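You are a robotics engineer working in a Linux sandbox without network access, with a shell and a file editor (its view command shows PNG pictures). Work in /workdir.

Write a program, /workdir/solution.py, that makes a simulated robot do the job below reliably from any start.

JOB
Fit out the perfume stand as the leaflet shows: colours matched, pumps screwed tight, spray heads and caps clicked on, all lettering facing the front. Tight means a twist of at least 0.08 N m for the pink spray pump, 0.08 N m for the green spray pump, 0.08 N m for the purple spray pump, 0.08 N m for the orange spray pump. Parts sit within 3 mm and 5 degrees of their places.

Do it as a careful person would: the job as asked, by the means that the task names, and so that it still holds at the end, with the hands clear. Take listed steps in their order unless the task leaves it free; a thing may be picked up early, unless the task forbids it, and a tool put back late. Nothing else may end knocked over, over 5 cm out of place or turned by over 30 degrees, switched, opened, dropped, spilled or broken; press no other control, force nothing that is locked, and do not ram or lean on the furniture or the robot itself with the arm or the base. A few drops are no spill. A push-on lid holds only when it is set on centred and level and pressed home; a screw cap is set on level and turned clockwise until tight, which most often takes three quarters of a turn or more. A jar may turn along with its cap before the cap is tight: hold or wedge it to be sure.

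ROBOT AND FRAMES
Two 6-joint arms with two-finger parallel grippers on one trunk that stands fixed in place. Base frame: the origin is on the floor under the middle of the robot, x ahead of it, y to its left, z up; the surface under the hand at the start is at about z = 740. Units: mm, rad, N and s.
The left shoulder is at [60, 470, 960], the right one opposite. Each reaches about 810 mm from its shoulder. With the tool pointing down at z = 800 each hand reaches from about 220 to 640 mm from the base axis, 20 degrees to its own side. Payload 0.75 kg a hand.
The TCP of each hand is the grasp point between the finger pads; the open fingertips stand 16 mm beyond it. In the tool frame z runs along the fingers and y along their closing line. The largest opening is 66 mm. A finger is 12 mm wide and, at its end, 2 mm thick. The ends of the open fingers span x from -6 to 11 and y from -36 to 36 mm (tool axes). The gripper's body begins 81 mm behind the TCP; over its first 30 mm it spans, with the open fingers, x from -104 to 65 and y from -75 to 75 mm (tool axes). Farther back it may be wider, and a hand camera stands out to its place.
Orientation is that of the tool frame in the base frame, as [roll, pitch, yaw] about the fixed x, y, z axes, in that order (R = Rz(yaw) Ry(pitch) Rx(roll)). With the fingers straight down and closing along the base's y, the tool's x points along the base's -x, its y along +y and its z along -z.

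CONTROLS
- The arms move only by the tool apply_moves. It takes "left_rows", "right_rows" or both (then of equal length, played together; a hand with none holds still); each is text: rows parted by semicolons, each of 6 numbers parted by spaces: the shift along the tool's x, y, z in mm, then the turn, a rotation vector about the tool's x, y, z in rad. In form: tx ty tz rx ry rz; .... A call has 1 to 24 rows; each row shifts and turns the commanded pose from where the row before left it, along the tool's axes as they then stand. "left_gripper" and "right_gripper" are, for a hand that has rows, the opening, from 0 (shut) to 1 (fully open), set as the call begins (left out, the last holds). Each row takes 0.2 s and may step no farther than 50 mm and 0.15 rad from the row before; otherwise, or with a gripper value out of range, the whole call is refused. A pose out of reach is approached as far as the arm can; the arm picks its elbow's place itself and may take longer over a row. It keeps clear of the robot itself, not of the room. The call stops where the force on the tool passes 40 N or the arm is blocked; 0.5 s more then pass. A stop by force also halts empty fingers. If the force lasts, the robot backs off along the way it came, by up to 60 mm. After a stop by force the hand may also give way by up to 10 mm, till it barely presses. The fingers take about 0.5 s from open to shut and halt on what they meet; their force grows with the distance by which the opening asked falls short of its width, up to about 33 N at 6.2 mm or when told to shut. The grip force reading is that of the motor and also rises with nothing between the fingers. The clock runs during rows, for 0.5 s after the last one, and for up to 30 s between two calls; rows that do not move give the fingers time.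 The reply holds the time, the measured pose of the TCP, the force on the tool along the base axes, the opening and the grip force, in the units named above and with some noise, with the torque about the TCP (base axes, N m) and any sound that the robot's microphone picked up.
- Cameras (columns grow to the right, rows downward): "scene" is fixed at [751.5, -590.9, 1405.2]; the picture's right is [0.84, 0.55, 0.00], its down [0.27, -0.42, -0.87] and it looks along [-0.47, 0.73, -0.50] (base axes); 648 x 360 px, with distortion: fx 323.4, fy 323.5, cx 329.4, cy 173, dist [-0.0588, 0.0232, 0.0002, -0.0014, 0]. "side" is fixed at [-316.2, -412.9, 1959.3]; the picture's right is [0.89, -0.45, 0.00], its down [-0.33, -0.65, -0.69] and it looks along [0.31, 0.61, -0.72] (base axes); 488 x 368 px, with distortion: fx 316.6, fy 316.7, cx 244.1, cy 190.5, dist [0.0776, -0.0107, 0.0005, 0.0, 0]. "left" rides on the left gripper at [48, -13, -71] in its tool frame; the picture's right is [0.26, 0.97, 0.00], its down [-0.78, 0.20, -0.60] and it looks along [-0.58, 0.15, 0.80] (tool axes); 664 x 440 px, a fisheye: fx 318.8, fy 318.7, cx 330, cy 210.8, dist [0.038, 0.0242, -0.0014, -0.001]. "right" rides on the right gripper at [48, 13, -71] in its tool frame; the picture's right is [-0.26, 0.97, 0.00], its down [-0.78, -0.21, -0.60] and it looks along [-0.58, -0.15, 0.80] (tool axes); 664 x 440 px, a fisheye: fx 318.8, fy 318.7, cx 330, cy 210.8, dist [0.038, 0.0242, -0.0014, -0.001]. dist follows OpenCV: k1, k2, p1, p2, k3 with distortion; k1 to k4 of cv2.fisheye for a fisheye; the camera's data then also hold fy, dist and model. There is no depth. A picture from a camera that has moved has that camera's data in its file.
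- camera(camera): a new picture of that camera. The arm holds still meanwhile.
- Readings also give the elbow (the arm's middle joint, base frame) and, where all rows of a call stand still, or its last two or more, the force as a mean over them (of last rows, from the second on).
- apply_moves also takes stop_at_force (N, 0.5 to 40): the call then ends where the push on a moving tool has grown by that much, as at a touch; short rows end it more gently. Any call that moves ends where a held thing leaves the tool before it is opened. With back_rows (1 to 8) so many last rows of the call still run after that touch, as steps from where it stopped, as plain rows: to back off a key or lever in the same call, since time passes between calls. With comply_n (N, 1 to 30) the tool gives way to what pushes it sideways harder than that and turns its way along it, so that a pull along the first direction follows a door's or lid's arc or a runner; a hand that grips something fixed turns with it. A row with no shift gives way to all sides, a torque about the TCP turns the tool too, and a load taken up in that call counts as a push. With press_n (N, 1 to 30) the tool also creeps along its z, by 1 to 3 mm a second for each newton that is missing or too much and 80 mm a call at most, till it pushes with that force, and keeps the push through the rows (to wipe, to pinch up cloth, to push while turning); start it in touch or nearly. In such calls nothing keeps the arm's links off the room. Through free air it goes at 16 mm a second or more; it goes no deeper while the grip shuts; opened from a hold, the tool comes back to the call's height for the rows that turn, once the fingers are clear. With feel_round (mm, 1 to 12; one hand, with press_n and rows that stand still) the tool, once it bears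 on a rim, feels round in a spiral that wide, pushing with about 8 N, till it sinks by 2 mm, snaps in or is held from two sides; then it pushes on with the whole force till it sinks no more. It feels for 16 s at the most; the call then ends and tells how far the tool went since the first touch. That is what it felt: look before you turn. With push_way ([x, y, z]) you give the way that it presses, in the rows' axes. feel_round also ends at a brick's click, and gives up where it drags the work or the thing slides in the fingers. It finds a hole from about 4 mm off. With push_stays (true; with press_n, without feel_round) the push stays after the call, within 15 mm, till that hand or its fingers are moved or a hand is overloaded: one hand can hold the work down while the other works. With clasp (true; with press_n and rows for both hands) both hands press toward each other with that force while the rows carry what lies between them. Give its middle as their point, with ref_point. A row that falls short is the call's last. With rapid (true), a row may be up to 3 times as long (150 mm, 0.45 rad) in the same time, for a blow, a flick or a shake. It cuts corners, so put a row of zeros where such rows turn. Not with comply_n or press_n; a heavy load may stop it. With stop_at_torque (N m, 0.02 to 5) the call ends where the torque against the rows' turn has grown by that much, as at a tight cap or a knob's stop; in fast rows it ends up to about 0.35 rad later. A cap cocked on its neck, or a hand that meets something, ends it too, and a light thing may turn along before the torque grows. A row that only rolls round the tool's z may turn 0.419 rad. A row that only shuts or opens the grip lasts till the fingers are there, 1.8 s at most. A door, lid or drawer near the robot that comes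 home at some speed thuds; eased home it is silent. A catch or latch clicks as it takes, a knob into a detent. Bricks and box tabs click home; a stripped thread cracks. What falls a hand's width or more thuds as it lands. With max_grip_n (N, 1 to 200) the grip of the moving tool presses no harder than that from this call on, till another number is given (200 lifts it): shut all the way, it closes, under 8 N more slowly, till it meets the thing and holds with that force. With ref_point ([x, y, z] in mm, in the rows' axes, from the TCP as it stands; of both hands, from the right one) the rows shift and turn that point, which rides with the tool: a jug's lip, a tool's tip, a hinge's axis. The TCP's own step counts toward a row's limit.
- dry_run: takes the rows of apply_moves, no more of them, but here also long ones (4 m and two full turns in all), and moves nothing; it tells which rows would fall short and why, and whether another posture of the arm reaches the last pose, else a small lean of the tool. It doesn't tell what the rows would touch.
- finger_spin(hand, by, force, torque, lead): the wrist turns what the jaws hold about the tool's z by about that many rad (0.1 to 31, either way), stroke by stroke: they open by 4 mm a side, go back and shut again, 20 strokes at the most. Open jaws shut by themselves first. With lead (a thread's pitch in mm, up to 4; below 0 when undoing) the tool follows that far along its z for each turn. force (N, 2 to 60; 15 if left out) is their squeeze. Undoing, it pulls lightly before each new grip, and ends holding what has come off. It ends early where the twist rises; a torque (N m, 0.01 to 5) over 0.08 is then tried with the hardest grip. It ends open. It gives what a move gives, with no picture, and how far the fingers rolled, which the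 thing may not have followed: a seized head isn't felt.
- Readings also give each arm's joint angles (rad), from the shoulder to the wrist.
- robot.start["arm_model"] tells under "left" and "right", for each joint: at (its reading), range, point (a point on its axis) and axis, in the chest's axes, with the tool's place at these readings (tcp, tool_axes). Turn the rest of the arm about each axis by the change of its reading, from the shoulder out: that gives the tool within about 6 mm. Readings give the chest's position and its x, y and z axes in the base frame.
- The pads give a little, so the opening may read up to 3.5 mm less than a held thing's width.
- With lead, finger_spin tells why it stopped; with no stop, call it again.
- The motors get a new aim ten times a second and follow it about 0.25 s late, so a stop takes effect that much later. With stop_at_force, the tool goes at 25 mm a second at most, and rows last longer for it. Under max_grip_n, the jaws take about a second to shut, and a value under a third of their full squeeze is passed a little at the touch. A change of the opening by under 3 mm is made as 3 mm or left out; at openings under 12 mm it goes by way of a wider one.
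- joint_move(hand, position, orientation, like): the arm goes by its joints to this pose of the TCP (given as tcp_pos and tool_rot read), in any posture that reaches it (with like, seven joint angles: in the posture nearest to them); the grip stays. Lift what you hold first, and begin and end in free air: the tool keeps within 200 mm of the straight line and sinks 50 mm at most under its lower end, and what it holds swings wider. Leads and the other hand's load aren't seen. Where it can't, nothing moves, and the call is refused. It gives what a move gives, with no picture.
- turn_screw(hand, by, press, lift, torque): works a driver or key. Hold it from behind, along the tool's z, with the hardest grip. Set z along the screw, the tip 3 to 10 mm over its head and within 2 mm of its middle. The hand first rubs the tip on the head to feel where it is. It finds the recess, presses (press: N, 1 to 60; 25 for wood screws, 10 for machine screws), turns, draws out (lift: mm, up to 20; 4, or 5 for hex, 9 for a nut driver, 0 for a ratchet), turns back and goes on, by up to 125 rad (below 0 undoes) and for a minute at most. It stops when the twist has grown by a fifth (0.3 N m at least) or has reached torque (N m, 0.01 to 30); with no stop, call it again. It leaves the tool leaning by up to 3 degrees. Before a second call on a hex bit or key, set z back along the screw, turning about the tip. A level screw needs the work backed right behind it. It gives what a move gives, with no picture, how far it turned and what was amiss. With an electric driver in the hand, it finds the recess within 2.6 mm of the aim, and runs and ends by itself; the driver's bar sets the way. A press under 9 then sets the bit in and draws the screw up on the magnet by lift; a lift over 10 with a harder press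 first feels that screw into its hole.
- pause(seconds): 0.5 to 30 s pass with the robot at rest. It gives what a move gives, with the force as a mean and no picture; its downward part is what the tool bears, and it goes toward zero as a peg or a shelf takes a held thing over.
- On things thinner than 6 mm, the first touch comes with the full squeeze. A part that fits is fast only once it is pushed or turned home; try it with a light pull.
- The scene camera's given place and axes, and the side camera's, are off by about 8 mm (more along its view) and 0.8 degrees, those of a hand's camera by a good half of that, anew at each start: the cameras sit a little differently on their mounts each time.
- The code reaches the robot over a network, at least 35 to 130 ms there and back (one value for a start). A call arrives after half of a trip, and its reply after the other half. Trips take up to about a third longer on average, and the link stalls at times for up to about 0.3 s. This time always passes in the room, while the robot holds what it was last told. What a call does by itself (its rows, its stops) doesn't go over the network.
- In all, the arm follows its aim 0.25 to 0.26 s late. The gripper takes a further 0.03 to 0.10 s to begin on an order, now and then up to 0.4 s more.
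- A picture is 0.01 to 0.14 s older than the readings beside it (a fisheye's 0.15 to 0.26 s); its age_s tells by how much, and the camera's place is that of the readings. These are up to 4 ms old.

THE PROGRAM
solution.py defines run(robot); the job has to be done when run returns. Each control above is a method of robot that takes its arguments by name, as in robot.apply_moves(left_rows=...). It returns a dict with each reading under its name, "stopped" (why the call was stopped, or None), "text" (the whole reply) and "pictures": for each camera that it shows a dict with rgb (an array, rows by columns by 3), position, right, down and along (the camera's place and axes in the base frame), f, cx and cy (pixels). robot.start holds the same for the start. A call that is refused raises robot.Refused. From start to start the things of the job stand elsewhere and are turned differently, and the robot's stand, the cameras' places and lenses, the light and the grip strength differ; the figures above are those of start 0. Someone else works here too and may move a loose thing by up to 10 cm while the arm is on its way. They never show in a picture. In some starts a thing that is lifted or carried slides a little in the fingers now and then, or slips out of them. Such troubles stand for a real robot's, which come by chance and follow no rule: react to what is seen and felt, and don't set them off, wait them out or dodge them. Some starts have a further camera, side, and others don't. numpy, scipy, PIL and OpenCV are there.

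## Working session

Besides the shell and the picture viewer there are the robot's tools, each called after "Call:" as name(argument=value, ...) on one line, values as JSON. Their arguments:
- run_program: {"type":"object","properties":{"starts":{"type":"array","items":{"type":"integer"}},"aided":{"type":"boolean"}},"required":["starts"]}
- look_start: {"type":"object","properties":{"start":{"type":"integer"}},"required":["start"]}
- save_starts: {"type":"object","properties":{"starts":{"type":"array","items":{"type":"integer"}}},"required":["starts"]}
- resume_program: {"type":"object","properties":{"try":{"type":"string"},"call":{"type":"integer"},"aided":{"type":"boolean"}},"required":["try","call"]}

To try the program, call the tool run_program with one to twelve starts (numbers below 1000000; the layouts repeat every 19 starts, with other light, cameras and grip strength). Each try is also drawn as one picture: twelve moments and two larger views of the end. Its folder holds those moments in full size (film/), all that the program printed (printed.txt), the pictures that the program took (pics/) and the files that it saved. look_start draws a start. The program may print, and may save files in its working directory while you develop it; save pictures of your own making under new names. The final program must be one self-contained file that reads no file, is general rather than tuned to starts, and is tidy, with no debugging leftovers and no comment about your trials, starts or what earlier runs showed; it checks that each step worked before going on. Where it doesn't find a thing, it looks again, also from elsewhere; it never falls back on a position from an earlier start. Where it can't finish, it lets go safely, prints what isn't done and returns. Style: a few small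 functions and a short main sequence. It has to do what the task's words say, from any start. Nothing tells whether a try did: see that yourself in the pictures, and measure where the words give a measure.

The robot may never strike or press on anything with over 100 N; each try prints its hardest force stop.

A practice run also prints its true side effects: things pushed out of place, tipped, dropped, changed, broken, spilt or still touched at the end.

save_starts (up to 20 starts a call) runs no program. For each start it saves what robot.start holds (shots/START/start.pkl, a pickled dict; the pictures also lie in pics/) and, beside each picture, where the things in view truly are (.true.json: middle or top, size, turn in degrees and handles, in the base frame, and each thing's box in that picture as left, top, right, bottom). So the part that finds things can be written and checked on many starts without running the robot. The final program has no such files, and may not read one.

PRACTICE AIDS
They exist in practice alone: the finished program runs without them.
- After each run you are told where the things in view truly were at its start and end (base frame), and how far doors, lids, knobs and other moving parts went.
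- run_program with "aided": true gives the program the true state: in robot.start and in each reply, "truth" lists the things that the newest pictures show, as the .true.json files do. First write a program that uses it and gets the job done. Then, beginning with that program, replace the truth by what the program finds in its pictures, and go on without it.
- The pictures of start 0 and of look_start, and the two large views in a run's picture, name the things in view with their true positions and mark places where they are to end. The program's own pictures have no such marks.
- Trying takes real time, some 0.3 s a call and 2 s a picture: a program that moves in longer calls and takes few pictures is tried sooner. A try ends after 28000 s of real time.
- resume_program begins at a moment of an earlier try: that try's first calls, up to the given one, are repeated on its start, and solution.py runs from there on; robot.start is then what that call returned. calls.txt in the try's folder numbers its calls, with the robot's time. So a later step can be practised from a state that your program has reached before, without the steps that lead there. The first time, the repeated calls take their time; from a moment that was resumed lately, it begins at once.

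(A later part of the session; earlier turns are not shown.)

View /workdir/v/ends.png

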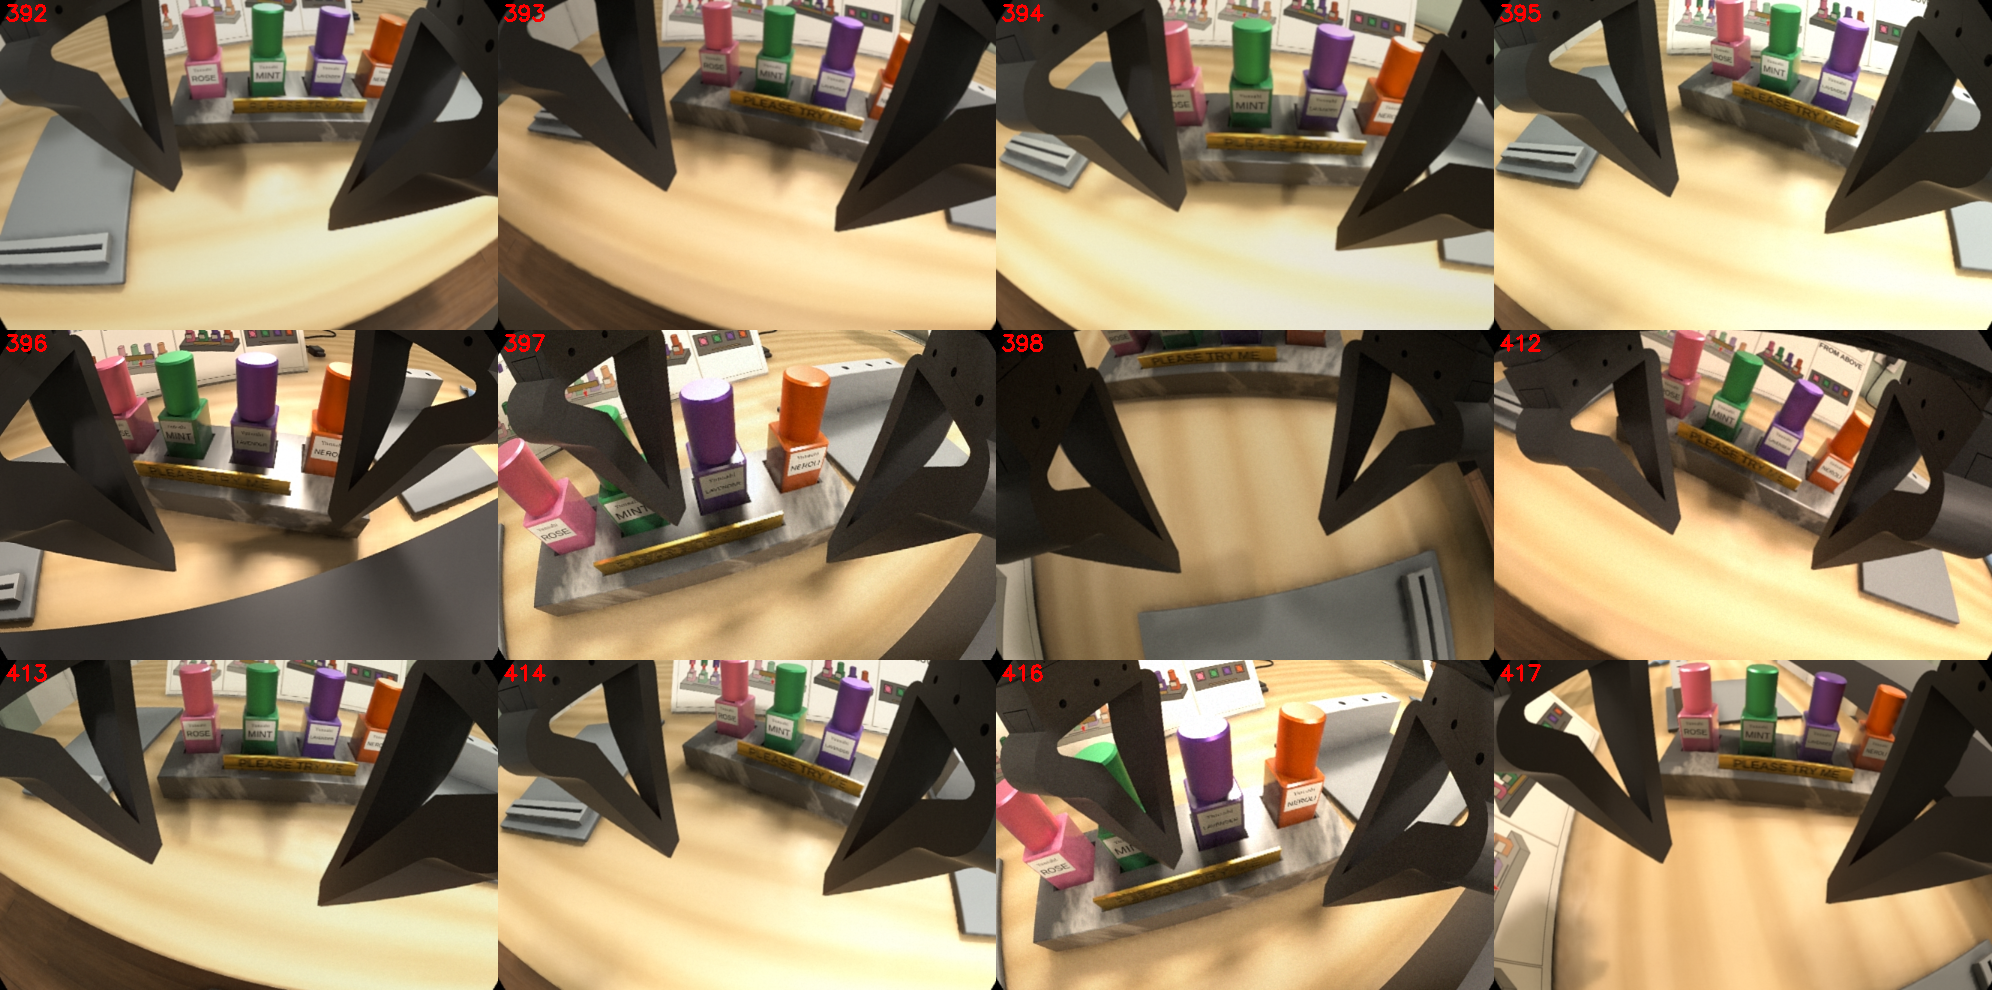

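View /workdir/v/last6.png

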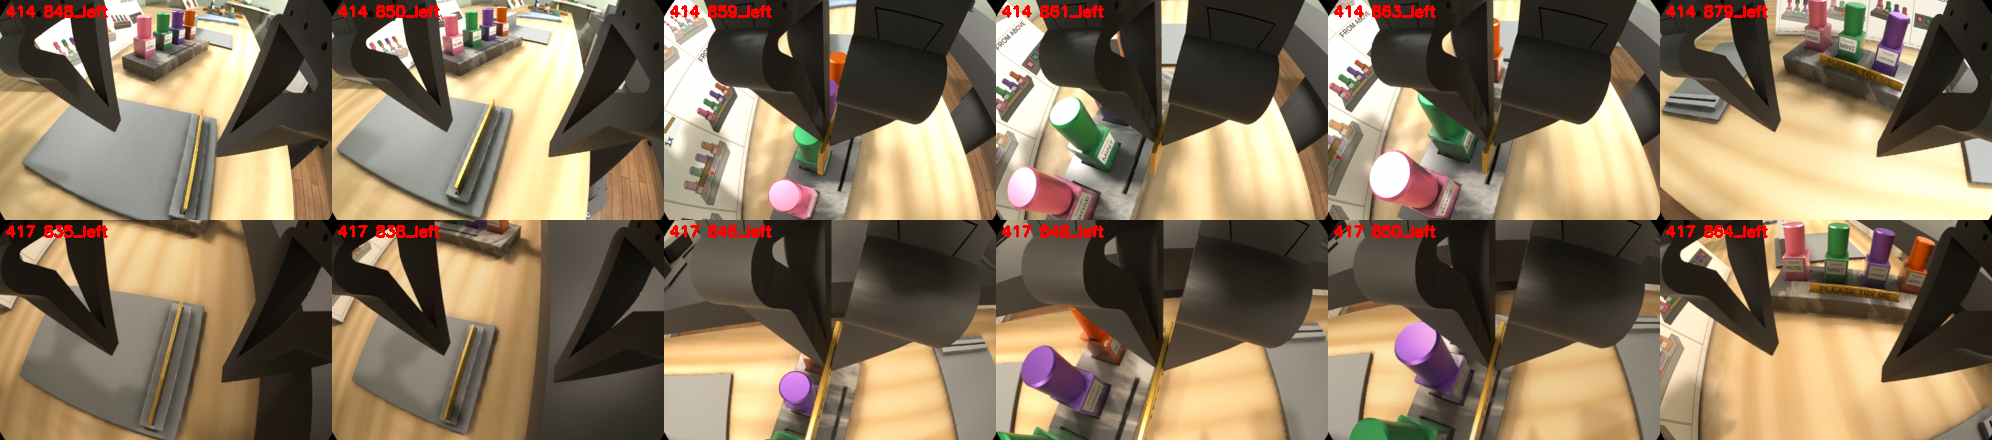

